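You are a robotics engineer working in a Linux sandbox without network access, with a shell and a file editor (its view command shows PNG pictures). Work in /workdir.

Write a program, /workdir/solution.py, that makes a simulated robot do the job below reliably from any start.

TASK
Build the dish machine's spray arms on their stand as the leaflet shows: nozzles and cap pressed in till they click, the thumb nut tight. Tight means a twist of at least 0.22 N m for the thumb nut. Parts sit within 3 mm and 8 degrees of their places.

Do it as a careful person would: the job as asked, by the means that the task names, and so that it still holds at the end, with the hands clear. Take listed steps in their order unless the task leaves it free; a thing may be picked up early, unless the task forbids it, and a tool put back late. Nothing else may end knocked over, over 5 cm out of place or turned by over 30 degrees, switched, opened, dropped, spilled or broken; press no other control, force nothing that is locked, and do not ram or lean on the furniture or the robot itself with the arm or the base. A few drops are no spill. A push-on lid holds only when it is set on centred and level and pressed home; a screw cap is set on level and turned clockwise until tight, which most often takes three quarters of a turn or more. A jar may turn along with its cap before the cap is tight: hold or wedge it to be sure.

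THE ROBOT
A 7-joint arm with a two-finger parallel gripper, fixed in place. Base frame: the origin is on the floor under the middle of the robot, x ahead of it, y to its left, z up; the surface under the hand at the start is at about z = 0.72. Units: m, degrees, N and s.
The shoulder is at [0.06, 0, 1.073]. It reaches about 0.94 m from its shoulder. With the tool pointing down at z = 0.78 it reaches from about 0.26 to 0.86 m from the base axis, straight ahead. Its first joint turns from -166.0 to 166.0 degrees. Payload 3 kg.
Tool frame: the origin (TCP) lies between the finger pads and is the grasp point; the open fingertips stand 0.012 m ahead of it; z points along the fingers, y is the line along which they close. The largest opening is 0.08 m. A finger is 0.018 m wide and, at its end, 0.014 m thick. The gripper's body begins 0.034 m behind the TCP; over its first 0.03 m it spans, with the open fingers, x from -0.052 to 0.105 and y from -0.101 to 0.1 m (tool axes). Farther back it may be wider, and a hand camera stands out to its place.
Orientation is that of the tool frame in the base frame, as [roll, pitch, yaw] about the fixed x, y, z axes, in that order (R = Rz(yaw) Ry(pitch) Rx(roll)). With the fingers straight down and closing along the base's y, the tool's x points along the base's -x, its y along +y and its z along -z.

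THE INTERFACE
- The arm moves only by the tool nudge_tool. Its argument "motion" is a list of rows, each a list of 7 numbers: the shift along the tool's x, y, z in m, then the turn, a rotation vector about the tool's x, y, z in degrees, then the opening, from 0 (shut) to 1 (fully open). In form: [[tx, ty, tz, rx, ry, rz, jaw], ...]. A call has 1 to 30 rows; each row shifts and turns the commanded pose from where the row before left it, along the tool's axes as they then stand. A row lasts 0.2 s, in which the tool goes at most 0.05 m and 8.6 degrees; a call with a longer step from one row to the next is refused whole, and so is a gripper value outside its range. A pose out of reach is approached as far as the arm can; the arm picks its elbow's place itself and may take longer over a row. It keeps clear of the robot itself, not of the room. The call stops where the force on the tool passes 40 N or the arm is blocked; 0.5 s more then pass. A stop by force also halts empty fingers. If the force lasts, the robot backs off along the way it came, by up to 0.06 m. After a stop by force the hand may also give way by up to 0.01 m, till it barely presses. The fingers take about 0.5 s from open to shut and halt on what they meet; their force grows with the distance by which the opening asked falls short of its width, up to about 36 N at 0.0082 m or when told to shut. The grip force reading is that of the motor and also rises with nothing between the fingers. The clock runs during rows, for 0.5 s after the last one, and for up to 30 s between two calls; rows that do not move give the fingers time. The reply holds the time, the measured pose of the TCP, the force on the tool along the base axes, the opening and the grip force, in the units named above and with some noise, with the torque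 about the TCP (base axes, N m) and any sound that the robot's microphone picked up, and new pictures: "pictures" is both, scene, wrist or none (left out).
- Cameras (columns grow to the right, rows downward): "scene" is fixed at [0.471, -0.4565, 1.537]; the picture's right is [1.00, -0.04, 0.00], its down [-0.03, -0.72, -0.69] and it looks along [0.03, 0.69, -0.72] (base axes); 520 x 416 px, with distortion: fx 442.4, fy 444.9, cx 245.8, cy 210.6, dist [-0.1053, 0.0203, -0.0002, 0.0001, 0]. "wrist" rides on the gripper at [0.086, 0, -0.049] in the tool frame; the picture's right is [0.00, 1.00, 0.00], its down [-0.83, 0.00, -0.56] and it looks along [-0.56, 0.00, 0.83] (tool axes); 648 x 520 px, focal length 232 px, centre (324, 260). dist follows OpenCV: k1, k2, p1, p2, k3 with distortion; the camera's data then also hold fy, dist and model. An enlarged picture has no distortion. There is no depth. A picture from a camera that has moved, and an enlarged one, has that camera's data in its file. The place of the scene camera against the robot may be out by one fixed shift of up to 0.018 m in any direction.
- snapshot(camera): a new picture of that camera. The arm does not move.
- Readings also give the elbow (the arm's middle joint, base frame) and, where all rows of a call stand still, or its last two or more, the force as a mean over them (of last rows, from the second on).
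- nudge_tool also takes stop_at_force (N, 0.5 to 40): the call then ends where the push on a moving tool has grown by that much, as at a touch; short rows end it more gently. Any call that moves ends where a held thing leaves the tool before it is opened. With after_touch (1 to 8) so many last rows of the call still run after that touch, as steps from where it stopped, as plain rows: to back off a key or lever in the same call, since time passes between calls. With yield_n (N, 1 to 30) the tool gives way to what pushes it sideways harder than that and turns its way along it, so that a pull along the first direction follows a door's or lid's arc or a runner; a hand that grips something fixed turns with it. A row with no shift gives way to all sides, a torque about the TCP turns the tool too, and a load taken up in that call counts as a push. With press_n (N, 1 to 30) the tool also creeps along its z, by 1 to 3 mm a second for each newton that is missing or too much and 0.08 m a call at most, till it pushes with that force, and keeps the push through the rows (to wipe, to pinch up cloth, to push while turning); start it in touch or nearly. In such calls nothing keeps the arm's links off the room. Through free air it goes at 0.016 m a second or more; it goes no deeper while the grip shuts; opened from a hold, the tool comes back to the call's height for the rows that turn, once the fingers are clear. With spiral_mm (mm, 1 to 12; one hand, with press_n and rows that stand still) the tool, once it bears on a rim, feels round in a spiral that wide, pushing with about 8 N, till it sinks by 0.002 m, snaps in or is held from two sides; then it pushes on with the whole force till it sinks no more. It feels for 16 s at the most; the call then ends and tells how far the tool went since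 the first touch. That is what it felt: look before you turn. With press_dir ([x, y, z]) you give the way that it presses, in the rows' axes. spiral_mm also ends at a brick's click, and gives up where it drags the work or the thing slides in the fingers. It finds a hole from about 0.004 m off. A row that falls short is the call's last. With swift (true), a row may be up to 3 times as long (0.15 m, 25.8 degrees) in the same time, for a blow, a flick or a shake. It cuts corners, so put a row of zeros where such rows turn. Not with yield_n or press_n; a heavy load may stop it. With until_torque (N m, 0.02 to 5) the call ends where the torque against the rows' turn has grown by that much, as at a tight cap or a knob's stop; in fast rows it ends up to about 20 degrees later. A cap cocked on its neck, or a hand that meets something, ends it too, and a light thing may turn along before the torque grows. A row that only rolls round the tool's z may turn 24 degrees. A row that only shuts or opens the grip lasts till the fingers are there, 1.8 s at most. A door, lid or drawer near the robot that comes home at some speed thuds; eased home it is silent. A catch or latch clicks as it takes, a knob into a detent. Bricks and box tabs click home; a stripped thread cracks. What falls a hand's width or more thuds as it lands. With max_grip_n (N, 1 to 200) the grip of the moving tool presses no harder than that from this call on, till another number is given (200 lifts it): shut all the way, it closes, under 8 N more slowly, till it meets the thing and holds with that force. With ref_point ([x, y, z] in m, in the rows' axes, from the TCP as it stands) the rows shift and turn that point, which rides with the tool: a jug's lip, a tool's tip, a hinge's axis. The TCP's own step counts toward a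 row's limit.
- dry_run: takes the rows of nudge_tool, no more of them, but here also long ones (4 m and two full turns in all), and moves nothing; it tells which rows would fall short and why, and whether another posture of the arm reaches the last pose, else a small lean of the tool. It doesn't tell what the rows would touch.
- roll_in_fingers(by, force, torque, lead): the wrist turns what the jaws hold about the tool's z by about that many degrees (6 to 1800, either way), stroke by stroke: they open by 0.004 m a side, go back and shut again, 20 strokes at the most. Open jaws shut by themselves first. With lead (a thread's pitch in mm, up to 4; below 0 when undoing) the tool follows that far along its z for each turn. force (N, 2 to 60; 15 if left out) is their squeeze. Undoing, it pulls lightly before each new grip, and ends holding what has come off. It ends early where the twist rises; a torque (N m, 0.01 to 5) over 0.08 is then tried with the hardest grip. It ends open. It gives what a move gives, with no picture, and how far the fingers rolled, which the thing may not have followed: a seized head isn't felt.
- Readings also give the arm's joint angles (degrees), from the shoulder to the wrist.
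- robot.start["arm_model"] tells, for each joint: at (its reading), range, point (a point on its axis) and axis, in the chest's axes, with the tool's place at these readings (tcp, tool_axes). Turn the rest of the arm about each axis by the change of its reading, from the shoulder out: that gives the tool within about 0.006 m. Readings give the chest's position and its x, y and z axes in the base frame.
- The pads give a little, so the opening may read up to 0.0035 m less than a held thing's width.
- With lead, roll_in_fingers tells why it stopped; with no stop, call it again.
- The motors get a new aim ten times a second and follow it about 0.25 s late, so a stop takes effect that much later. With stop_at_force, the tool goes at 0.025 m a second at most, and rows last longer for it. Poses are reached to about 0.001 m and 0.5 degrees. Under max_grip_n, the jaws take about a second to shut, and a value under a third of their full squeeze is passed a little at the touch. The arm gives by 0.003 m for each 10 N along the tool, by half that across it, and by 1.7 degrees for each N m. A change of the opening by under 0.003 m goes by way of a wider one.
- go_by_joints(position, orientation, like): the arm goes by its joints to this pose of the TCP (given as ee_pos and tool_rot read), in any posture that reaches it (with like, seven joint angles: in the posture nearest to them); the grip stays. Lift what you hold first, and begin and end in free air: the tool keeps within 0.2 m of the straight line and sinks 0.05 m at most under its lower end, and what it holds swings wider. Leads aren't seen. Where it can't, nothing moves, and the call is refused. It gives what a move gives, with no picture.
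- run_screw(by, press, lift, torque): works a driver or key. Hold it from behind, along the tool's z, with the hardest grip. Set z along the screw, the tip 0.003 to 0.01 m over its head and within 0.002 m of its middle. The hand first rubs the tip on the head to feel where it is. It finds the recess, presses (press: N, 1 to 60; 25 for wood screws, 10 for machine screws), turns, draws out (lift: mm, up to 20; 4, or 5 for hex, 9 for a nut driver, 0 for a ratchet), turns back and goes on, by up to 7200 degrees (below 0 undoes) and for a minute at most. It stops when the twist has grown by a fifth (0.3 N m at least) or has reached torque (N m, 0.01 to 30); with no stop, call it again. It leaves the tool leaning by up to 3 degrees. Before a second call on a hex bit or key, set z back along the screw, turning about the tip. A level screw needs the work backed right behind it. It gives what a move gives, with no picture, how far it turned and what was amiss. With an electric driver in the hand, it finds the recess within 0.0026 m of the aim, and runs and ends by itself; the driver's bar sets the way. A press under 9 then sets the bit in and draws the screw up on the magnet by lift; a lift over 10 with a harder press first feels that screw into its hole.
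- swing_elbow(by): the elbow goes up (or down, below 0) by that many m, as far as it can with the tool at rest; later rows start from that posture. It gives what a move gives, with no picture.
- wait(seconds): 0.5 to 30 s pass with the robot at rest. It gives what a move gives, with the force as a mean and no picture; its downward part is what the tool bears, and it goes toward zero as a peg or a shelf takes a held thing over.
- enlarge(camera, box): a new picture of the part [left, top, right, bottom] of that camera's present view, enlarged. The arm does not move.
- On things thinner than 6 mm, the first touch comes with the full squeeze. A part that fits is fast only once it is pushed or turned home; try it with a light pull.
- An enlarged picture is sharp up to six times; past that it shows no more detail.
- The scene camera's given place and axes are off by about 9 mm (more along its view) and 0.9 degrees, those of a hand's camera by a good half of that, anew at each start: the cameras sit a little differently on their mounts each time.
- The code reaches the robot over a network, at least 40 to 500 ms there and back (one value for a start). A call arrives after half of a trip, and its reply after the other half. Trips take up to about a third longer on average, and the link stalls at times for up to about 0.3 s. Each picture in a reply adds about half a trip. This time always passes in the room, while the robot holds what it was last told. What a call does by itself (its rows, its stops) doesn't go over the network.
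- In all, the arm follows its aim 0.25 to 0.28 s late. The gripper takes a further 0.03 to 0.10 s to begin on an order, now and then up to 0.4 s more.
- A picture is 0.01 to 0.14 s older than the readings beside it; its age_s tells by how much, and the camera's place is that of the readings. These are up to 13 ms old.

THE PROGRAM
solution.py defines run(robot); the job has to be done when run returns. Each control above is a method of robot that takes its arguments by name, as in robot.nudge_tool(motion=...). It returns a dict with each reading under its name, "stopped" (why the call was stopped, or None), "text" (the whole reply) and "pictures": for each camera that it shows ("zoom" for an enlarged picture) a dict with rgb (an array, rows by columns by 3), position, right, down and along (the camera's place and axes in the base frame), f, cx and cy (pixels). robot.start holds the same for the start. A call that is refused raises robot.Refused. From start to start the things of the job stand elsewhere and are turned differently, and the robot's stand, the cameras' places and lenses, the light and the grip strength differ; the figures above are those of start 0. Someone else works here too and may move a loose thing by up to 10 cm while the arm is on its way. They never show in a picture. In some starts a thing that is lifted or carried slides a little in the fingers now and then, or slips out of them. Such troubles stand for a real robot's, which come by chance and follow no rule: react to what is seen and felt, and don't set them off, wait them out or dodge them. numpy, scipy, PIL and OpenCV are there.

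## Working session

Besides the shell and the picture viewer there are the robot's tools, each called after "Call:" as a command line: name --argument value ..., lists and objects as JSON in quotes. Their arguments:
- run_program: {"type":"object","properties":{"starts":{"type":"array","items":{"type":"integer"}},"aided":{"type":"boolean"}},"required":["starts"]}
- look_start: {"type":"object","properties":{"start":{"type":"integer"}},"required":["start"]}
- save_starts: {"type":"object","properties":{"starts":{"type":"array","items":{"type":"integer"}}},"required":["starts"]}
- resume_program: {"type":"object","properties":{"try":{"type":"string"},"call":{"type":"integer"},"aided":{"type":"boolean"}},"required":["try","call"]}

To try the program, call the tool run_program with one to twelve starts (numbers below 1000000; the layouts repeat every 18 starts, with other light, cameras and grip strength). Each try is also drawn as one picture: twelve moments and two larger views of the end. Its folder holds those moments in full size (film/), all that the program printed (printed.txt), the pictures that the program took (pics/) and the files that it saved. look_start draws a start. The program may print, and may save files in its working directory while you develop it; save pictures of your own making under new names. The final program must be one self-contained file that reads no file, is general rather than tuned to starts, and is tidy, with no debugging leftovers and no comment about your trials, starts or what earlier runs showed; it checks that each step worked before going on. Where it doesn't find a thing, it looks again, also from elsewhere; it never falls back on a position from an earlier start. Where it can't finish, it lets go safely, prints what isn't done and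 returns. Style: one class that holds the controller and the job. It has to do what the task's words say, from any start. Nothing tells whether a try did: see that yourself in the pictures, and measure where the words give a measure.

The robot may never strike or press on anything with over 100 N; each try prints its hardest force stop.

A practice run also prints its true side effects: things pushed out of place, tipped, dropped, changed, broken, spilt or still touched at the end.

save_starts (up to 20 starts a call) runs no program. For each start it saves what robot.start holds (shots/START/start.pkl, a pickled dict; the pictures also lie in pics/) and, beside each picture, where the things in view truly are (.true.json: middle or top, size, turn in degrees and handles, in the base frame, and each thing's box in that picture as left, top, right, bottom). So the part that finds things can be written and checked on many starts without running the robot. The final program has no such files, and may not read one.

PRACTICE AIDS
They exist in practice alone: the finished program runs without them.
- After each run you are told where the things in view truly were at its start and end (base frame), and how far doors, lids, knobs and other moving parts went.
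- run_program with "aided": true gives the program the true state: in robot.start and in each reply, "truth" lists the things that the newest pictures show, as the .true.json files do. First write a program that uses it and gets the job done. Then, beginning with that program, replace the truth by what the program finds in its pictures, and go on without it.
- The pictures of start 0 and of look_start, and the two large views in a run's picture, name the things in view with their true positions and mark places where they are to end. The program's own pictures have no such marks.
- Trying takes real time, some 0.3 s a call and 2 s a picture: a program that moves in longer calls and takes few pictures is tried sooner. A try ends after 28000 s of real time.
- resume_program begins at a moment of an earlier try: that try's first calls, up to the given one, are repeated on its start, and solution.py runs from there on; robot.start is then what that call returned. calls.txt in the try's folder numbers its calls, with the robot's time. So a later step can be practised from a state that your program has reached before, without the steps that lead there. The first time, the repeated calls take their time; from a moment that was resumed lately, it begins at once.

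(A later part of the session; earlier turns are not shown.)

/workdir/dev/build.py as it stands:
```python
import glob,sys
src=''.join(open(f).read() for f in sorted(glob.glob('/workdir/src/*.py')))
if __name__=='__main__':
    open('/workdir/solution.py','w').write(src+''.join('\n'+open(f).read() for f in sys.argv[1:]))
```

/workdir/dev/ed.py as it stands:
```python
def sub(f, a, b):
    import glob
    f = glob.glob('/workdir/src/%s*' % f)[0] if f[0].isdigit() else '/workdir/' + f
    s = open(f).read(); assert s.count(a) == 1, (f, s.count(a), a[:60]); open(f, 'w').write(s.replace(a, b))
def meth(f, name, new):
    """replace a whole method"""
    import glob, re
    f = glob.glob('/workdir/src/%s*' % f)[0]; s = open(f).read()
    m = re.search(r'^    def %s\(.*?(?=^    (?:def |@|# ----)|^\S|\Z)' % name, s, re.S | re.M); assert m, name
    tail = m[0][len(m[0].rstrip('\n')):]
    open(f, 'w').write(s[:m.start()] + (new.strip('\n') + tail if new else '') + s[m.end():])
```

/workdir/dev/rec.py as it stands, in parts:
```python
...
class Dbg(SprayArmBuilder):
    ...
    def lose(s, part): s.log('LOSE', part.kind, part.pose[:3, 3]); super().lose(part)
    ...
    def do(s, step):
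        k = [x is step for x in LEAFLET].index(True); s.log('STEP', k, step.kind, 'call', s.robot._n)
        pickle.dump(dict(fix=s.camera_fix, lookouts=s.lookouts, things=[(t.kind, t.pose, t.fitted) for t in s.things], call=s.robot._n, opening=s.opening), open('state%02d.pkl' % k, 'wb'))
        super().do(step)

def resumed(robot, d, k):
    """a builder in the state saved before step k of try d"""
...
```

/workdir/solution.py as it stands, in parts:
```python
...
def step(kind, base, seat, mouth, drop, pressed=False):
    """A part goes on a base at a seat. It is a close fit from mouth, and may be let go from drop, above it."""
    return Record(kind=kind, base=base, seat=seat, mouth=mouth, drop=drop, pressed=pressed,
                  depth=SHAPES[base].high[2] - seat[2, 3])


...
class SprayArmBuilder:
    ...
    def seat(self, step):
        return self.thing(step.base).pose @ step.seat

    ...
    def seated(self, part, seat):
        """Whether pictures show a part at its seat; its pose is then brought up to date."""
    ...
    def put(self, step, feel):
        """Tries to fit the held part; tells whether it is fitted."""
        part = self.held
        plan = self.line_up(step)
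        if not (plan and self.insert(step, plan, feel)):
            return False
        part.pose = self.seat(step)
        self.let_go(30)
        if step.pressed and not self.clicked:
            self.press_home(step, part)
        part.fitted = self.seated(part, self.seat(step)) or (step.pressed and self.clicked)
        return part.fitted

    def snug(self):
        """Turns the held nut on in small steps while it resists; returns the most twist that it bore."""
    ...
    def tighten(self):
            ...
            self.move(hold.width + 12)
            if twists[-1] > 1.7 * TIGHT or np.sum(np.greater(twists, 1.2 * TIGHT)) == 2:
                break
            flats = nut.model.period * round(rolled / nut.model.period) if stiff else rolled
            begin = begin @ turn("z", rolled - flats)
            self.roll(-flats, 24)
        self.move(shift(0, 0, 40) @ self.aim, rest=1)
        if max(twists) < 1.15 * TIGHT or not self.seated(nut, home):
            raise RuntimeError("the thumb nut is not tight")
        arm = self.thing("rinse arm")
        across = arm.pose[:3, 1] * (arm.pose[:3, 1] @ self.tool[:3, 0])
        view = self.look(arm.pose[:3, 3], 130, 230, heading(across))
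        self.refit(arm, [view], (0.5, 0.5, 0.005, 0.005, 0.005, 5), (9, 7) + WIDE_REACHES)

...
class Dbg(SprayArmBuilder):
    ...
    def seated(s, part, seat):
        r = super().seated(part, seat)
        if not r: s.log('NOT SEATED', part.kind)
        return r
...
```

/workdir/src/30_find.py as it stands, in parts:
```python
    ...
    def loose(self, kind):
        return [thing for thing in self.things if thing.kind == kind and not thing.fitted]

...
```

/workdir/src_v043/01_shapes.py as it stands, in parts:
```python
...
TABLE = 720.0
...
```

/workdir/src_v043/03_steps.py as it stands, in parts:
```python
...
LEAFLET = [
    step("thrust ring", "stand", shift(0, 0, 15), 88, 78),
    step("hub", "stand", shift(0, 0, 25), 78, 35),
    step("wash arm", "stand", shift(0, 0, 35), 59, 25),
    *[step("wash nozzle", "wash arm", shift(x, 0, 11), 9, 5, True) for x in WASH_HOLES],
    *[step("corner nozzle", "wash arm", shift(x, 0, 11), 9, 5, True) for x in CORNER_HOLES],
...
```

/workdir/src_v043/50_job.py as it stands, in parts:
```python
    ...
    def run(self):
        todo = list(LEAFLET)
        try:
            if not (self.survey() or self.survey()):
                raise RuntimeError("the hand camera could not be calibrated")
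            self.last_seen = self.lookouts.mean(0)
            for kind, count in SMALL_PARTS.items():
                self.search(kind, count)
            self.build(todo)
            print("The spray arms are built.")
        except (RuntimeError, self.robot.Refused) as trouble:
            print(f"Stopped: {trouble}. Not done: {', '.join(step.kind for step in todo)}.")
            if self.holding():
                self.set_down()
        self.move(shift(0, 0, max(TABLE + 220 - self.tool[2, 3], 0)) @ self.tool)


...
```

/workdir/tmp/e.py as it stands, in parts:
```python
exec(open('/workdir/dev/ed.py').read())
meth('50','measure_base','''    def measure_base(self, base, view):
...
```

```bash
cd /workdir && cat dev/rec.py; cat dev/t39.py; for d in 114:918 119:835 124:668 118:417 123:354; do s=${d%:*}; c=${d#*:}; echo == $s; grep -E "^ *($((c-1))|$c|$((c+1)))\b" runs/043_start$s/calls.txt | cut -c1-140; done
```

```text
import pickle, time
np.set_printoptions(precision=1, suppress=True, linewidth=220)
class Rec:
    def __init__(s, robot):
        s._r = robot; s.start = robot.start; s.Refused = robot.Refused; s._t = time.time(); s._n = 0
        s._f = open('calls.pkl', 'wb'); pickle.dump(('start', {}, robot.start), s._f); s._l = open('trace.txt', 'w')
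    def __getattr__(s, name):
        def call(**k):
            import sys
            f = sys._getframe(1); who = []
            while f and len(who) < 2 and f.f_code.co_name not in ('run', 'do'):
                if f.f_code.co_name not in who + ['move', 'send', 'swing', 'picture', '<genexpr>', '<listcomp>', 'build']: who.append(f.f_code.co_name)
                f = f.f_back
            try: r = getattr(s._r, name)(**k)
            except s.Refused as e:
                pickle.dump((name, k, str(e)), s._f); print('REFUSED', name, k, e, file=s._l, flush=True); raise
            pickle.dump((name, k, r), s._f); s._f.flush(); s._n += 1
            line = '%d %4.0f/%.0f %6s %s %s' % (s._n, time.time() - s._t, time.process_time(), r.get('time_s'), name[:5], '<'.join(who))
            if 'ee_pos' in r:
                line += ' p%s r%s F%s Mz%.2f w%.1f q%s' % (np.array(r['ee_pos']) * 1000, np.array(r['tool_rot']), np.array(r['ft_force']), r['wrist_torque'][2], r['width'] * 1000, np.rint(r['joint angles']).astype(int))
                if 'like' in k and abs(np.array(k['like']) - r['joint angles']).max() > 12: line += ' LIKE%s' % np.rint(k['like']).astype(int)
                for key in ('heard', 'stopped'):
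                    if r.get(key): line += ' %s:%s' % (key.upper(), str(r[key])[:70])
            print(' '.join(line.split()), file=s._l, flush=True)
            return r
        return call

class Dbg(SprayArmBuilder):
    """logs decisions, saves overlays and state for resuming"""
    def log(s, *a): print('   #', *a, file=s.robot._l, flush=True)
    def shot(s, tag, view, things):
        im = view.rgb[..., ::-1].copy()
        for t, c in zip(things, ((255, 0, 255), (0, 255, 255))):
            for p in s.edges(t.model, t.pose, view)[1]:
                if s.lookup(view.free, p) or t is s.held: cv2.circle(im, tuple(np.rint(np.clip(p, -1e4, 1e4) * 8).astype(int)), 8, c, -1, cv2.LINE_AA, 3)
        cv2.imwrite('o%03d_%s_%s.jpg' % (s.robot._n, tag, things[0].kind.replace(' ', '')), im)
    def refit(s, thing, views, spreads, reaches=REACHES, detail=None):
        before = thing.pose; r = super().refit(thing, views, spreads, reaches, detail); m = thing.model.middle
        import sys; who = sys._getframe(1).f_code.co_name
        s.log('refit', who, thing.kind, '%.2f' % thing.score, 'at', apply(thing.pose, m), 'd', apply(thing.pose, m) - apply(before, m), to_vector(thing.pose @ inv(before))[3:], 'tilt %.0f' % angle(thing.pose[:3, 2], UP))
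        if len(views) == 1: s.shot(who, s.unhidden(views[0], s.edges(thing.model, thing.pose, views[0])[0], thing), [thing])
        return r
    def measure_held(s, view):
        before = s.in_hand; r = super().measure_held(view); m = s.held.model.middle
        s.log('held', s.held.kind, '%.2f' % s.held.score, 'd', apply(s.in_hand, m) - apply(before, m), to_vector(s.in_hand @ inv(before))[3:]); s.shot('held', view, [s.held]); return r
    def plan(s, step, parts, aside=False):
        t = time.process_time(); p = super().plan(step, parts, aside)
        s.log('plan ASIDE' if aside else 'plan', step.kind, '%.1fs' % (time.process_time() - t), *(('cost %.1f grip %.1f risk %.1f open %.0f tilt %.0f lift' % (p.cost, p.grip.cost, p.onward.risk, p.opening - p.grip.width, angle(-p.pose[:3, 2], UP)), round(getattr(p.onward, 'lift', -1), 1), p.pose[:3, 3]) if p else ('NONE',))); return p
    def lose(s, part): s.log('LOSE', part.kind, part.pose[:3, 3]); super().lose(part)
    def add(s, kind, pose, score=1.0):
        import sys
        if sys._getframe(1).f_code.co_name != 'hardship': s.log('add', kind, '%.2f' % score, apply(pose, SHAPES[kind].middle), 'tilt %.0f' % angle(pose[:3, 2], UP))
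        return super().add(kind, pose, score)
    def insert(s, step, plan, feel):
        s.log('aim', plan.pose[:3, 3], 'lift %.1f' % plan.lift); r = super().insert(step, plan, feel)
        s.log('insert', step.kind, 'OK' if r else 'FAILED', s.clicked, s.tool[:3, 3] - plan.pose[:3, 3], s.force); return r
    def snug(s):
        r = super().snug(); s.log('snug %.3f' % r); return r
    def calibrate(s, *a):
        r = super().calibrate(*a); s.log('calibrate', 'OK' if r else 'FAILED', (to_vector(s.camera_fix) * (1, 1, 1, 10, 10, 10))); return r
    def pushing(s, part):
        p = super().pushing(part); s.log('DRAG', part.kind, apply(part.pose, part.model.middle), *(('cost %.1f tilt %.0f' % (p.cost, angle(-p.pose[:3, 2], UP)), p.way) if p else ('NONE',))); return p
    def find_work(s): s.log('FIND WORK'); super().find_work()
    def set_down(s, plan=None): s.log('SET DOWN', bool(plan)); super().set_down(plan)
    def press_home(s, step, part): s.log('PRESS HOME'); super().press_home(step, part)
    def seated(s, part, seat):
        r = super().seated(part, seat)
        if not r: s.log('NOT SEATED', part.kind)
        return r
    def travel(s, goal, joints):
        r = super().travel(goal, joints)
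        if not r: s.log('TRAVEL FAILED', goal[:3, 3])
        return r
    def do(s, step):
        k = [x is step for x in LEAFLET].index(True); s.log('STEP', k, step.kind, 'call', s.robot._n)
        pickle.dump(dict(fix=s.camera_fix, lookouts=s.lookouts, things=[(t.kind, t.pose, t.fitted) for t in s.things], call=s.robot._n, opening=s.opening), open('state%02d.pkl' % k, 'wb'))
        super().do(step)

def resumed(robot, d, k):
    """a builder in the state saved before step k of try d"""
    start = pickle.load(open('/workdir/runs/%s/calls.pkl' % d, 'rb'))[2]
    r = Rec(robot); r.start = start; r._f.seek(0); pickle.dump(('start', {}, start), r._f); r._f.truncate()
    b = Dbg(r); st = pickle.load(open('/workdir/runs/%s/state%02d.pkl' % (d, k), 'rb')); r._n = st['call']
    b.camera_fix, b.lookouts, b.opening = st['fix'], st['lookouts'], st['opening']; b.last_seen = b.lookouts.mean(0)
    b.things = [Record(kind=kind, model=SHAPES[kind], pose=pose, score=1, fitted=f) for kind, pose, f in st['things']]
    b.note(r.wait(seconds=0.5)); return b
# replay the examines of arms against the truth
exec(open('/workdir/dev/t17.py').read().split("if __name__")[0])
import re
for d in sys.argv[1:]:
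    lines=open(f'runs/{d}/trace.txt').read().split('\n'); ex=[]; n=0
    for l in lines:
        if l[:1].isdigit(): n=int(l.split()[0])
        m=re.search(r'refit examine (\w+ arm) (\S+) at \[(.*?)\]',l)
        if m: ex.append((n,m[1],m[2],np.array(m[3].split(),float)))
    b=fromstate(d,0); C=calls(d); T=truth(int(d.split('start')[1])); out=[]
    for kind,k in (('wash arm',2),('rinse arm',12)):
        b=fromstate(d,k); part=b.thing(kind); t=[t for t in T if t.kind==kind][0]
        for n,kd,s,p in ex:
            if kd!=kind or n<pickle.load(open(f'runs/{d}/state{k:02d}.pkl','rb'))['call']: continue
            C2=[c for c in C if not isinstance(c[2],str)]
            b.note(C2[n-1][2]); b.robot.snapshot=lambda **k:{'pictures':{'wrist':C2[n][2]['pictures']['zoom']}}
            b.examine(part,b.picture()); e=apply(part.pose,part.model.middle)-t.c
            out.append('%s %s>%.2f e%.1f>%.1f z%+.1f t%.0f/%.0f'%(kind[0],s,part.score,norm(p-t.c),norm(e),e[2],angle(part.pose[:3,2],UP),t.tilt))
    print(d[4:],' | '.join(out),flush=True)
== 114
917 1566.0 s nudge_tool
918 1567.2 s nudge_tool
919 1567.4 s enlarge
== 119
834 1757.2 s nudge_tool
835 1758.6 s nudge_tool
836 1758.9 s enlarge
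== 124
667 1113.4 s nudge_tool
668 1114.7 s nudge_tool
669 1114.8 s enlarge
== 118
416 703.8 s nudge_tool
417 705.1 s nudge_tool
418 707.3 s go_by_joints
== 123
353 631.4 s nudge_tool
354 632.3 s nudge_tool
355 635.5 s go_by_joints
```

```bash
cd /workdir && cat dev/t41.py; sed -n 1,40p dev/x9.py; for d in 114:918 119:835 124:668 118:417 123:354; do s=${d%:*}; c=${d#*:}; echo == $s; grep -E -A4 "^$c " runs/043_start$s/trace.txt | cut -c1-170; done
```

```text
exec(open('/workdir/dev/t40.py').read().split("if __name__=='__main__'")[0])
for c in sys.argv[1]:
    b,part,st=stuck(c); S=b.thing('stand').pose; S=S@turn('z',180*((inv(S)@b.thing('leaflet').pose)[1,3]<0)); t0=time.time()
    ch=b.cheapest; n=[]; b.cheapest=lambda o,j:(n.append(len(o)),ch(o,j))[1]; p=b.pushing(part); b.cheapest=ch
    print(c,part.kind,apply(inv(S)@part.pose,part.model.middle).round(),n,'%.0fs'%(time.time()-t0),p and 'cost %.1f risk %.1f way %s ypr %s tip %s'%(p.cost,p.risk,(p.way@S[:3,:3]).round(),Rotation.from_matrix((turn('z',-heading(p.way))@p.pose)[:3,:3]).as_euler('ZYX',degrees=True).round(),apply(inv(S)@p.pose,[0,0,12]).round()),flush=True)
    if c in 'bf': q=b.plan(st,[part]); print('   plan',q and q.cost)
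class Dropper(Dbg):
    """lets go of parts on their way, to practise the recovery"""
    due = False
    def do(s, step):
        k = [x is step for x in LEAFLET].index(True); s.due = s.rng.uniform() < (0.45 if k < 11 else 0.9); s.losses = 0; super().do(step)
    def lose(s, part):
        super().lose(part); s.losses = getattr(s, 'losses', 0) + 1
        if s.losses > 5: raise RuntimeError('too many losses')
    def swing(s, pose, joints, splits=2):
        L = norm((pose - s.tool)[:2, 3])
        if s.due and s.held and L > 60:
            s.due = False; run_ = min(100 / L, 1); u = s.rng.uniform(0, 1) ** 0.7 * (1 - run_)
            q0, q1 = (s.joints + (joints - s.joints) * a for a in (u, u + run_)); p0, p1 = s.chain(np.array([q0, q1]))[0]
            if u > 0.02: super().swing(p0, q0)
            way = to_vector(inv(s.aim) @ p1); n = int(max(4, norm(way[3:]) / 8 + 1, norm(way[:3]) / 45 + 1)); s.opening = min(s.width + 14, 80)
            s.send([[*way[:3] @ to_pose(way * k / n)[:3, :3] / n, *way[3:] / n, s.opening * (k >= n - 2)] for k in range(n)])
            s.log('DROP', s.held.kind, apply(inv(s.thing('stand').pose), s.tool[:3, 3])); s.move(0); return 'dropped'
        return super().swing(pose, joints, splits)
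def run(robot):
    import traceback
    robot=Rec(robot); b=Dropper(robot); b.rng=np.random.default_rng(int(robot.start['pictures']['wrist']['rgb'].sum()))
    try:
        b.run(); b.log('END', sum(t.fitted for t in b.things), 'fitted', __import__('resource').getrusage(0).ru_maxrss // 1024, 'MB')
    except Exception: print('# CRASH', traceback.format_exc(),file=robot._l,flush=True); raise
== 114
918 3033/409 1567.2 nudge press_home<put p[ 478.3 -342.1 863.5] r[ 179.9 0. -111.1] F[ 0.1 -0.4 0.1] Mz0.03 w39.7 q[ -38 18 -1 129 0 33 -108]
919 3034/409 None enlar seated<put
   # refit seated rinse nozzle 0.88 at [ 478.3 -343.4  817.2] d [ 0.2 -0.  -0.2] [0.1 0.1 0.1] tilt 0
   # STEP 18 rinse nozzle call 919
920 3038/409 1571.8 go_by travel<look p[ 412.1 -339.7 990.9] r[179.8 0.2 105. ] F[ 0. -0.1 -0.2] Mz-0.01 w39.7 q[-35 -4 -9 136 -1 48 32]
== 119
835 3492/709 1758.6 nudge press_home<put p[607.7 400.4 864.6] r[179.9 0.2 -48.7] F[1. 0.4 0.2] Mz0.02 w40.1 q[ 34 37 2 97 -1 47 -94]
836 3493/709 None enlar seated<put
   # refit seated rinse nozzle 0.88 at [607.3 400.4 817.3] d [-0.2 -0.2 -0.2] [ 0.2  0.1 -0.1] tilt 0
   # STEP 18 rinse nozzle call 836
837 3496/709 1763.4 go_by travel<look p[580.9 396.7 990.3] r[179.8 0.1 179.9] F[ 0.2 -0.4 -0.6] Mz-0.05 w40.1 q[ 37 23 0 100 0 57 37]
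== 124
668 2173/241 1114.7 nudge press_home<put p[441. 484.1 866.7] r[-179.9 0.1 -16.1] F[-0.9 -0.3 0.9] Mz0.00 w39.9 q[ 50 27 2 113 -1 40 -112]
669 2174/241 None enlar seated<put
   # refit seated rinse nozzle 0.89 at [442.3 484.8 817.1] d [-0.1 -0.3 -0.6] [-0.2  0.   0.1] tilt 0
   # STEP 17 rinse nozzle call 669
670 2176/242 1116.0 nudge travel<look p[437.4 483.2 891.7] r[-179.9 0.1 -16.1] F[ 0.2 -0.9 -0.9] Mz0.01 w39.9 q[ 50 24 2 113 -1 42 -111]
== 118
417 1293/151 705.1 nudge travel<line_up p[495.9 -37.6 884.4] r[-178.6 -2.1 84.5] F[-0.8 -0.1 0.2] Mz0.03 w0.1 q[ 1 2 -6 148 4 31 86]
   # TRAVEL FAILED [468.9 -67.5 898.8]
   # LOSE collar [495.6 -37.2 870.6]
418 1295/151 707.3 go_by travel<look p[473.9 -15.7 990.3] r[-179.8 0. 135.2] F[-0.3 -0.8 0.1] Mz0.00 w0.1 q[ -2 -16 0 149 0 47 43]
419 1296/151 708.6 nudge travel<look p[474. -15.8 990.2] r[-179.8 0. 135.1] F[ 0.3 0.1 -0.6] Mz0.01 w0.1 q[ -2 -16 0 149 0 47 43]
== 123
354 1287/261 632.3 nudge travel<set_down p[234.7 582.7 794.6] r[157.6 -32.7 -42. ] F[0.2 0. 0. ] Mz0.01 w0.2 q[ 79 55 -1 74 -13 88 -49]
   # TRAVEL FAILED [141.9 609.5 769.8]
   # LOSE corner nozzle [230.1 589.5 795.2]
355 1290/262 635.5 go_by travel<look p[203.6 574.3 990. ] r[ 179.9 -0.2 -150.1] F[-0.4 -0.2 0.3] Mz-0.01 w0.2 q[ 78 12 -2 115 1 53 45]
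356 1291/262 636.7 nudge travel<look p[203.7 574.5 990. ] r[ 179.9 -0.2 -150. ] F[-0.5 0.2 -0.7] Mz-0.02 w0.2 q[ 78 12 -2 115 1 53 45]
```

```bash
cd /workdir && timeout 550 python3 dev/t39.py 042_start114 042_start115 042_start116 042_start118 042_start119 042_start123 042_start124 042_start125 2>&1 | tail -20
```

```text
start114 w 0.79>0.79 e0.5>0.5 z+0.0 t0/0 | r 0.63>0.77 e0.9>1.3 z-0.9 t12/12
start115 w 0.74>0.74 e0.3>0.3 z+0.0 t0/0 | r 0.78>0.78 e0.5>0.5 z+0.2 t14/14
start116 w 0.68>0.68 e0.5>0.5 z+0.0 t0/0 | r 0.66>0.66 e0.4>0.4 z+0.0 t0/0
start118 w 0.63>0.63 e0.5>0.5 z+0.0 t0/0 | r 0.67>0.67 e0.1>0.2 z+0.0 t0/0
start119 w 0.76>0.76 e0.4>0.4 z+0.0 t0/0 | r 0.35>0.67 e4.0>0.9 z+0.5 t18/18 | r 0.30>0.77 e9.5>0.5 z-0.3 t18/18 | r 0.75>0.75 e0.7>1.0 z-0.6 t18/18
start123 w 0.77>0.77 e0.6>0.5 z+0.0 t0/0 | r 0.75>0.80 e0.1>0.8 z-0.7 t0/0
start124 w 0.72>0.72 e0.2>0.2 z+0.0 t0/0 | r 0.71>0.71 e1.2>1.2 z+0.0 t0/0
start125 w 0.78>0.77 e0.3>0.3 z+0.0 t0/0 | r 0.72>0.72 e0.9>0.9 z+0.0 t0/0
```

```bash
cd /workdir && python3 - <<'E'
exec(open('dev/ed.py').read())
sub('50','except (RuntimeError, self.robot.Refused) as trouble:','except Exception as trouble:')
E
cat > dev/x10.py <<'E'
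CASES = {1567.2: ('043_start114', 18, None), 1758.6: ('043_start119', 18, None), 1114.7: ('043_start124', 17, None), 705.1: ('043_start118', 13, (571, 184)), 632.3: ('043_start123', 10, (230, 589))}
def run(robot):
    import traceback
    d, k, was = CASES[min(CASES, key=lambda t: abs(t - robot.start['time_s']))]
    b = resumed(robot, d, k); b.aim = b.tool; kind = LEAFLET[k].kind; b.opening = b.width
    if was and b.loose(kind): b.lose(min(b.loose(kind), key=lambda t: norm(t.pose[:2, 3] - was)))
    b.last_seen = np.r_[b.tool[:2, 3], TABLE]
    try: b.do(LEAFLET[k]); print('done')
    except RuntimeError as e: print(e)
    except Exception: print(traceback.format_exc())
E
sed -n 1,30p dev/t40.py | cut -c1-260; grep -n "#" runs/043_start123/trace.txt | grep -E "STEP 10|corner" | tail -22 | cut -c1-150; python3 dev/build.py dev/rec.py dev/x10.py
```

```text
exec(open('/workdir/dev/t17.py').read().split("def play")[0])
STUCK={'a':('043_start114',18,920,'rinse nozzle',(372,-381)),'b':('043_start119',18,837,'rinse nozzle',(588,438)),'c':('043_start124',17,670,'rinse nozzle',(375,379)),
 'd':('043_start124',17,670,'rinse nozzle',(517,421)),'e':('043_start118',13,428,'collar',(524,6)),'f':('043_start123',10,355,'corner nozzle',(373,633)),
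 'g':('035_start110',13,432,'collar',(300,423)),'h':('043_start114',2,105,'wash arm',(329,-248))}
def stuck(c):
    d,k,a,kind,P=STUCK[c]; b=fromstate(d,k); f='/workdir/tmp/stuck_%s.pkl'%c
    if not os.path.exists(f):
        if c in 'efgh' and b.loose(kind): b.lose(b.loose(kind)[0])
        _,V,C=loadviews(d,b.camera_fix); V=[v for v in V if v.call>=a]
        while V[0].f>240: del V[0]
        for i in range(0,30,6):
            g=V[i:i+6]; views=[g[0],g[3],g[1],g[2],g[4],g[5]]; b.discover(views,True)
            if not b.loose(kind): b.rummage(kind,views[:2],views)
            if b.loose(kind): break
        pickle.dump([(t.kind,t.pose,t.fitted) for t in b.things],open(f,'wb'))
    b.things=[Record(kind=kd,model=SHAPES[kd],pose=pose,score=1,fitted=ft) for kd,pose,ft in pickle.load(open(f,'rb'))]
    return b,min(b.loose(kind),key=lambda t:norm(t.pose[:2,3]-P)),LEAFLET[k]
if __name__=='__main__':
  for c in sys.argv[1]:
    b,part,st=stuck(c); m=part.model; mid=apply(part.pose,m.middle); pts=apply(part.pose,m.points); t0=time.time()
    S=b.thing('stand').pose; S=S@turn('z',180*((inv(S)@b.thing('leaflet').pose)[1,3]<0))
    print(c,part.kind,'local',apply(inv(S),mid).round(),'leaflet',(inv(S)@b.thing('leaflet').pose)[:2,3].round(),'to leaflet',apply(inv(b.thing('leaflet').pose),mid).round(),'axis',(part.pose[:3,2]@S[:3,:3]))
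    ok=[]
    for yaw,tilt,roll in grid(range(0,360,15),range(-60,61,15),[-20,-10,0,10,20]):
        R=turn('z',heading(S[:3,0]))@pointing(yaw,tilt)@turn('x',roll); w=np.ptp(pts@R[:3,1])+6
        if w>80: continue
        for back in (9,13):
            pose=shift(*mid)@R@shift(0,0,-back); fg=FINGER+(0,w/2,0); hand=apply(pose,np.r_[PALM,fg,fg*(1,-1,1)]); rad=np.r_[np.full(len(PALM),2),np.zeros(2*len(fg))]
            for up in (0,3,6):
                if b.gaps(hand+up*UP,1.5,rad,(part,)).min()>1: ok.append((yaw,tilt,roll,back,up,shift(0,0,up)@pose,w)); break
541:   # DROP corner nozzle [255.6 -78.   74.5]
544:   # LOSE corner nozzle [230.1 589.5 795.2]
558:   # add corner nozzle 0.46 [372.8 633.6 729.5] tilt 90
559:   # plan corner nozzle 4.7s NONE
560:   # DRAG corner nozzle [372.8 633.6 729.5] NONE
561:   # LOSE corner nozzle [374.1 645.5 729.5]
573:   # add corner nozzle 0.43 [373.  633.7 729.5] tilt 90
574:   # plan corner nozzle 6.7s NONE
575:   # DRAG corner nozzle [373.  633.7 729.5] NONE
576:   # LOSE corner nozzle [374.2 645.7 729.5]
588:   # add corner nozzle 0.42 [372.9 633.5 729.5] tilt 90
589:   # plan corner nozzle 5.5s NONE
590:   # DRAG corner nozzle [372.9 633.5 729.5] NONE
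591:   # LOSE corner nozzle [374.2 645.5 729.5]
603:   # add corner nozzle 0.41 [373.1 633.6 729.5] tilt 90
604:   # plan corner nozzle 6.3s NONE
605:   # DRAG corner nozzle [373.1 633.6 729.5] NONE
606:   # LOSE corner nozzle [374.5 645.5 729.5]
618:   # add corner nozzle 0.42 [373.1 633.5 729.5] tilt 90
619:   # plan corner nozzle 6.1s NONE
620:   # DRAG corner nozzle [373.1 633.5 729.5] NONE
621:   # LOSE corner nozzle [374.4 645.4 729.5]
```

Call:
resume_program --try "043_start118" --call 417

```text
start 118: the program ran to its end; ended at 845 s after 69 calls; force stops 0; side effects: none; picture: runs/044_start118/film.png
truly, at the start (base frame, m): spindle stand middle [0.469, -0.067, 0.785], turned -84.0 degrees; thrust ring middle [0.497, 0.19, 0.733], turned 3.0 degrees; square hub middle [0.428, 0.206, 0.763], turned 81.0 degrees; long wash arm middle [0.308, -0.04, 0.73], turned -90.0 degrees; square spacer middle [0.547, 0.281, 0.74], turned -32.0 degrees; short rinse arm middle [0.475, 0.445, 0.728], turned -168.0 degrees; bronze collar middle [0.571, 0.184, 0.73], turned -43.0 degrees; thumb nut middle [0.292, 0.36, 0.736], turned 171.0 degrees; spindle cap middle [0.34, 0.362, 0.736], turned 56.0 degrees; wash nozzle middle [0.58, -0.356, 0.732], turned -70.0 degrees; wash nozzle middle [0.47, -0.452, 0.732], turned -120.0 degrees; wash nozzle middle [0.284, -0.309, 0.732], turned 147.0 degrees; wash nozzle middle [0.359, -0.216, 0.732], turned -115.0 degrees; wash nozzle middle [0.291, -0.411, 0.732], turned -176.0 degrees; wash nozzle middle [0.35, -0.533, 0.732], turned -103.0 degrees; corner nozzle middle [0.408, -0.472, 0.732], turned -155.0 degrees
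truly, at the end (base frame, m): spindle stand middle [0.469, -0.067, 0.785], turned -84.0 degrees; square hub middle [0.469, -0.067, 0.779], turned 6.0 degrees; long wash arm middle [0.469, -0.067, 0.765], turned -85.0 degrees; square spacer middle [0.469, -0.067, 0.787], turned -174.0 degrees; short rinse arm middle [0.469, -0.067, 0.807], turned -174.0 degrees; bronze collar middle [0.469, -0.067, 0.82], turned -96.0 degrees; thumb nut middle [0.292, 0.36, 0.736], turned 171.0 degrees; spindle cap middle [0.339, 0.362, 0.736], turned 56.0 degrees; wash nozzle middle [0.474, -0.119, 0.778], turned -13.0 degrees; wash nozzle middle [0.456, 0.062, 0.778], turned 53.0 degrees; wash nozzle middle [0.477, -0.158, 0.778], turned -179.0 degrees; wash nozzle middle [0.464, -0.016, 0.778], turned 10.0 degrees; wash nozzle middle [0.46, 0.023, 0.778], turned -41.0 degrees; wash nozzle middle [0.481, -0.197, 0.778], turned -47.0 degrees; corner nozzle middle [0.485, -0.236, 0.778], turned -110.0 degrees; corner nozzle middle [0.453, 0.101, 0.778], turned -139.0 degrees
done
```

```bash
cd /workdir && grep -E "#|push" runs/044_start118/trace.txt | grep -v "refit search" | cut -c1-170 | head -50
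```

```text
   # add robot 1.00 [ 12.5  45.1 925. ] tilt 0
   # LOSE collar [570.  185.4 726.1]
   # STEP 13 collar call 404
   # add collar 0.55 [524.3   6.4 734.2] tilt 32
   # plan collar 6.7s NONE
   # DRAG collar [524.3   6.4 734.2] cost -3.1 tilt 36 [ 6.9 39.4  0. ]
415 36/18 734.6 go_by travel<push p[540.9 -1.5 802. ] r[ 160.2 -30. -100.1] F[ 0. -0.2 0. ] Mz-0.02 w0.1 q[ 9 30 -2 118 -22 62 -52]
416 37/18 736.0 nudge travel<push p[540.8 -1.5 802.4] r[ 160. -30. -100.] F[ 0. -0.6 -0.3] Mz0.03 w0.1 q[ 9 30 -2 118 -22 62 -52]
417 38/18 736.9 nudge push<approach p[540.8 -1.5 802.4] r[ 160. -30. -100.] F[-0.6 0. 0.4] Mz0.00 w0.1 q[ 9 30 -2 118 -22 62 -52]
418 40/18 740.2 nudge lower<push p[520.1 -21.6 762.6] r[ 160. -30. -100.] F[-0.4 0.1 -0.9] Mz0.01 w0.1 q[ 8 33 -3 122 -24 56 -51]
419 40/18 741.4 nudge lower<push p[520.2 -21.2 755.9] r[ 160. -30. -100.] F[ 0.8 -0.2 0.1] Mz0.02 w0.1 q[ 8 34 -3 122 -24 56 -51]
420 43/18 744.3 nudge lower<push p[527. 16.6 756.6] r[ 160. -30.1 -100. ] F[-0.3 -0.5 -0.8] Mz0.00 w0.1 q[ 10 35 -1 119 -23 58 -49]
421 44/18 746.4 nudge push<approach p[548.5 36.5 804. ] r[ 160.1 -30. -100. ] F[ 0.4 -0.3 0.7] Mz-0.01 w0.1 q[ 11 32 0 115 -21 65 -50]
   # LOSE collar [521.6   6.2 730. ]
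   # add collar 0.62 [533.1  13.1 725. ] tilt 0
   # plan collar 14.5s NONE
   # DRAG collar [533.1  13.1 725. ] cost 13.0 tilt 45 [-6.9 39.4  0. ]
432 90/44 785.7 go_by travel<push p[568.4 1.2 779.6] r[-179.8 -44.9 -140.1] F[0.1 0.1 0.4] Mz0.02 w0.1 q[ 12 42 -4 103 -20 76 -20]
433 91/44 787.0 nudge travel<push p[568.4 1. 779.6] r[-179.8 -44.9 -140.1] F[0.5 0.8 0.3] Mz0.00 w0.1 q[ 12 42 -4 103 -20 76 -20]
434 91/44 788.0 nudge push<approach p[568.4 1.1 779.6] r[-179.8 -44.9 -140.1] F[-0.6 -0.4 0.7] Mz0.01 w0.1 q[ 12 42 -4 103 -20 76 -20]
435 93/44 791.3 nudge lower<push p[541.7 -21.5 744.3] r[-179.8 -45. -140.1] F[ 1.1 0.3 -0.1] Mz-0.01 w0.1 q[ 11 43 -5 108 -21 69 -19]
436 93/44 792.4 nudge lower<push p[541.8 -21.6 739. ] r[-179.8 -44.9 -140.1] F[ 0.7 -0.6 0.9] Mz0.01 w0.1 q[ 11 44 -5 108 -22 69 -19]
437 95/44 795.0 nudge lower<push p[536.5 8.4 739. ] r[-179.9 -44.9 -140.1] F[-0.5 -0.2 0.8] Mz0.00 w0.1 q[ 12 44 -4 108 -20 70 -17] STOPPED:stopped in row 9: the force on
438 96/44 796.5 nudge lower<push p[535.6 13.8 738.3] r[-179.9 -45. -140.1] F[-0.5 0. 0.1] Mz0.01 w0.1 q[ 13 44 -4 108 -20 70 -16] STOPPED:stopped in row 3: the force on t
439 97/44 798.6 nudge push<approach p[562. 35.9 779.3] r[-179.8 -44.9 -140.1] F[0.1 0.5 0.2] Mz0.01 w0.1 q[ 14 42 -3 102 -19 77 -18]
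   # LOSE collar [533.1  13.1 720. ]
   # add collar 0.63 [529.2  45.8 725. ] tilt 0
   # plan collar 1.9s cost 41.7 grip 36.5 risk 0.0 open 9 tilt 50 lift 0 [534.6  48.6 738.1]
   # refit examine collar 0.85 at [529.9  45.4 725. ] d [ 0. -0.  0.] [ 0.  -0.  -1.3] tilt 0
   # plan collar 1.3s cost 40.4 grip 36.5 risk 0.0 open 9 tilt 50 lift 0 [535.3  48.3 738.1]
   # held collar 0.81 d [ 0.9 -0.9 -0. ] [-0.  -0.6 -0. ]
   # refit measure_base stand 0.00 at [468.9 -67.7 787.5] d [0. 0. 0.] [-0. -0. -0.] tilt 0
   # held collar 0.81 d [ 0.1 -0.1 -0.1] [0.  0.1 0. ]
   # refit measure_base stand 0.81 at [469.1 -68.1 787.5] d [ 0.2 -0.4 -0.1] [ 0. -0.  0.] tilt 0
   # aim [476.4 -66.4 832.3] lift 0.0
   # insert collar OK False [0.  0.1 0.6] [-0.2 -0.4  2.9]
   # refit seated collar 0.84 at [468.8 -68.1 820.7] d [-0.2  0.   0.7] [0.2 0.  0.1] tilt 0
```

Call:
resume_program --try "043_start124" --call 668

```text
start 124: the program ran to its end; ended at 1317 s after 78 calls; force stops 0; side effects: none; picture: runs/045_start124/film.png
truly, at the start (base frame, m): spindle stand middle [0.403, 0.447, 0.785], turned -43.0 degrees; thrust ring middle [0.105, 0.6, 0.733], turned -103.0 degrees; square hub middle [0.063, 0.47, 0.759], turned -91.0 degrees; long wash arm middle [0.283, 0.312, 0.73], turned -45.0 degrees; square spacer middle [0.231, 0.666, 0.74], turned 8.0 degrees; short rinse arm middle [0.081, 0.68, 0.736], turned 45.0 degrees; bronze collar middle [-0.016, 0.528, 0.725], turned -14.0 degrees; thumb nut middle [0.438, 0.556, 0.728], turned -150.0 degrees; spindle cap middle [0.181, 0.833, 0.729], turned -158.0 degrees; wash nozzle middle [0.327, 0.194, 0.732], turned 145.0 degrees; wash nozzle middle [0.513, 0.01, 0.732], turned -58.0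 degrees; wash nozzle middle [0.382, 0.142, 0.732], turned -142.0 degrees; wash nozzle middle [0.6, 0.349, 0.732], turned 144.0 degrees; wash nozzle middle [0.67, 0.032, 0.732], turned 86.0 degrees; wash nozzle middle [0.448, 0.236, 0.732], turned -84.0 degrees; corner nozzle middle [0.694, 0.248, 0.732], turned 21.0 degrees
truly, at the end (base frame, m): spindle stand middle [0.403, 0.447, 0.785], turned -43.0 degrees; thrust ring middle [0.404, 0.446, 0.74], turned -156.0 degrees; square hub middle [0.404, 0.446, 0.779], turned 136.0 degrees; long wash arm middle [0.404, 0.446, 0.765], turned -43.0 degrees; square spacer middle [0.404, 0.446, 0.787], turned -45.0 degrees; short rinse arm middle [0.404, 0.447, 0.806], turned 44.0 degrees; bronze collar middle [0.403, 0.446, 0.819], turned -40.0 degrees; thumb nut middle [0.403, 0.447, 0.832], turned 146.0 degrees; spindle cap middle [0.181, 0.833, 0.729], turned -158.0 degrees; wash nozzle middle [0.337, 0.509, 0.778], turned -135.0 degrees; wash nozzle middle [0.309, 0.535, 0.778], turned -70.0 degrees; wash nozzle middle [0.499, 0.357, 0.778], turned 152.0 degrees; wash nozzle middle [0.442, 0.411, 0.778], turned 71.0 degrees; wash nozzle middle [0.47, 0.384, 0.778], turned 166.0 degrees; wash nozzle middle [0.366, 0.482, 0.778], turned -80.0 degrees; corner nozzle middle [0.527, 0.331, 0.778], turned 65.0 degrees
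done
```

```bash
cd /workdir && grep -E "#|STOPPED" runs/045_start124/trace.txt | grep -v "refit search" | cut -c1-170 | head -40; python3 dev/build.py; awk 'length>120' solution.py; python3 -m pyflakes solution.py 2>&1 | head; grep -n "#" solution.py; wc solution.py
```

```text
   # add robot 1.00 [ 12.7  44.9 925.1] tilt 0
   # STEP 17 rinse nozzle call 670
   # add rinse nozzle 0.60 [374.8 379.3 728. ] tilt 90
   # add rinse nozzle 0.52 [516.9 421.  728. ] tilt 90
   # plan rinse nozzle 18.0s NONE
   # DRAG rinse nozzle [374.8 379.3 728. ] cost 18.3 tilt 36 [ 20.  -34.6   0. ]
   # LOSE rinse nozzle [364.4 373.3 728. ]
   # plan rinse nozzle 9.0s NONE
   # DRAG rinse nozzle [516.9 421.  728. ] cost 3.5 tilt 20 [ 30.6 -25.7   0. ]
   # LOSE rinse nozzle [508.1 429.2 728. ]
   # add rinse nozzle 0.68 [383.5 368.6 728. ] tilt 90
   # add rinse nozzle 0.62 [539.6 420.3 728. ] tilt 90
   # plan rinse nozzle 19.2s cost 62.6 grip 32.0 risk 0.0 open 9 tilt 30 lift -1 [539.3 420.1 736.3]
   # refit examine rinse nozzle 0.78 at [540.  420.5 728. ] d [0.1 0.  0. ] [-0. -0.  0.] tilt 90
   # plan rinse nozzle 7.7s cost 60.4 grip 32.0 risk 0.0 open 9 tilt 30 lift -1 [539.7 420.3 736.3]
   # SET DOWN True
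   # plan rinse nozzle 1.1s cost 29.3 grip 26.0 risk 1.4 open 14 tilt 25 lift 4.4 [ 88.5 597.1 746.4]
   # refit examine rinse nozzle 0.81 at [ 87.5 603.4 735.9] d [ 0.1 -0.2 -0. ] [ 0.   0.  -0.1] tilt 90
   # plan rinse nozzle 0.6s cost 27.9 grip 23.5 risk 0.5 open 14 tilt 50 lift 2.2 [ 95.5 596.1 743.3]
   # refit examine rinse nozzle 0.78 at [ 87.2 603.5 736. ] d [-0.  0.  0.] [-0.  -0.  -0.1] tilt 90
   # plan rinse nozzle 0.4s cost 26.4 grip 23.5 risk 0.5 open 14 tilt 50 lift 2.2 [ 95.2 596.3 743.3]
   # held rinse nozzle 0.77 d [ 0.1 -0.  -0.3] [-0.1 -0.6  0.1]
   # refit measure_base rinse arm 0.69 at [402.9 446.5 806.4] d [ 0.  -0.4 -0.3] [ 0.  -0.   0.1] tilt 0
   # aim [337.9 378.5 827.8] lift 2.9
   # insert rinse nozzle OK False [0.7 0.3 3.6] [-1.  -0.9  8.4]
   # PRESS HOME
   # refit seated rinse nozzle 0.87 at [331.2 377.  817.1] d [ 0.1  0.2 -0.7] [-0.   0.1 -0.1] tilt 0
python3.13: No module named pyflakes
251:# The hand in the tool frame; a finger's y counts outward from its pad.
354:    # ---- Moving ----
545:    # ---- Pictures and model fitting ----
795:    # ---- Finding things ----
1204:    # ---- Planning holds ----
1384:    # ---- The job ----
1538:            # A part that would block the sight of the spindle waits beside it.
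 1723 11417 93466 solution.py
```

```bash
cd /workdir && python3 - <<'E'
exec(open('dev/ed.py').read())
sub('50','''        part.fitted = self.seated(part, self.seat(step)) or (step.pressed and self.clicked)
''','''        part.fitted = self.seated(part, self.seat(step)) or (step.pressed and self.clicked)
        if part.fitted and step.pressed and not self.clicked:
            print(f"The {step.kind} is pressed home, though no click was heard.")
''')
sub('50','''            raise RuntimeError("the thumb nut is not tight")
''','''            raise RuntimeError("the thumb nut is not tight")
        print(f"The thumb nut is tightened with {max(twists):.2f} N m.")
''')
E
python3 dev/build.py; awk 'length>120' solution.py; python3 -c "import solution; print('ok')"; rm -rf __pycache__; cp -r src src_v046; cp solution.py tmp/solution_v046.py; df -h /workdir | tail -1; du -sh runs
```

```text
ok
/dev/vda        252G   14G   68G  17% /
12G	runs
```

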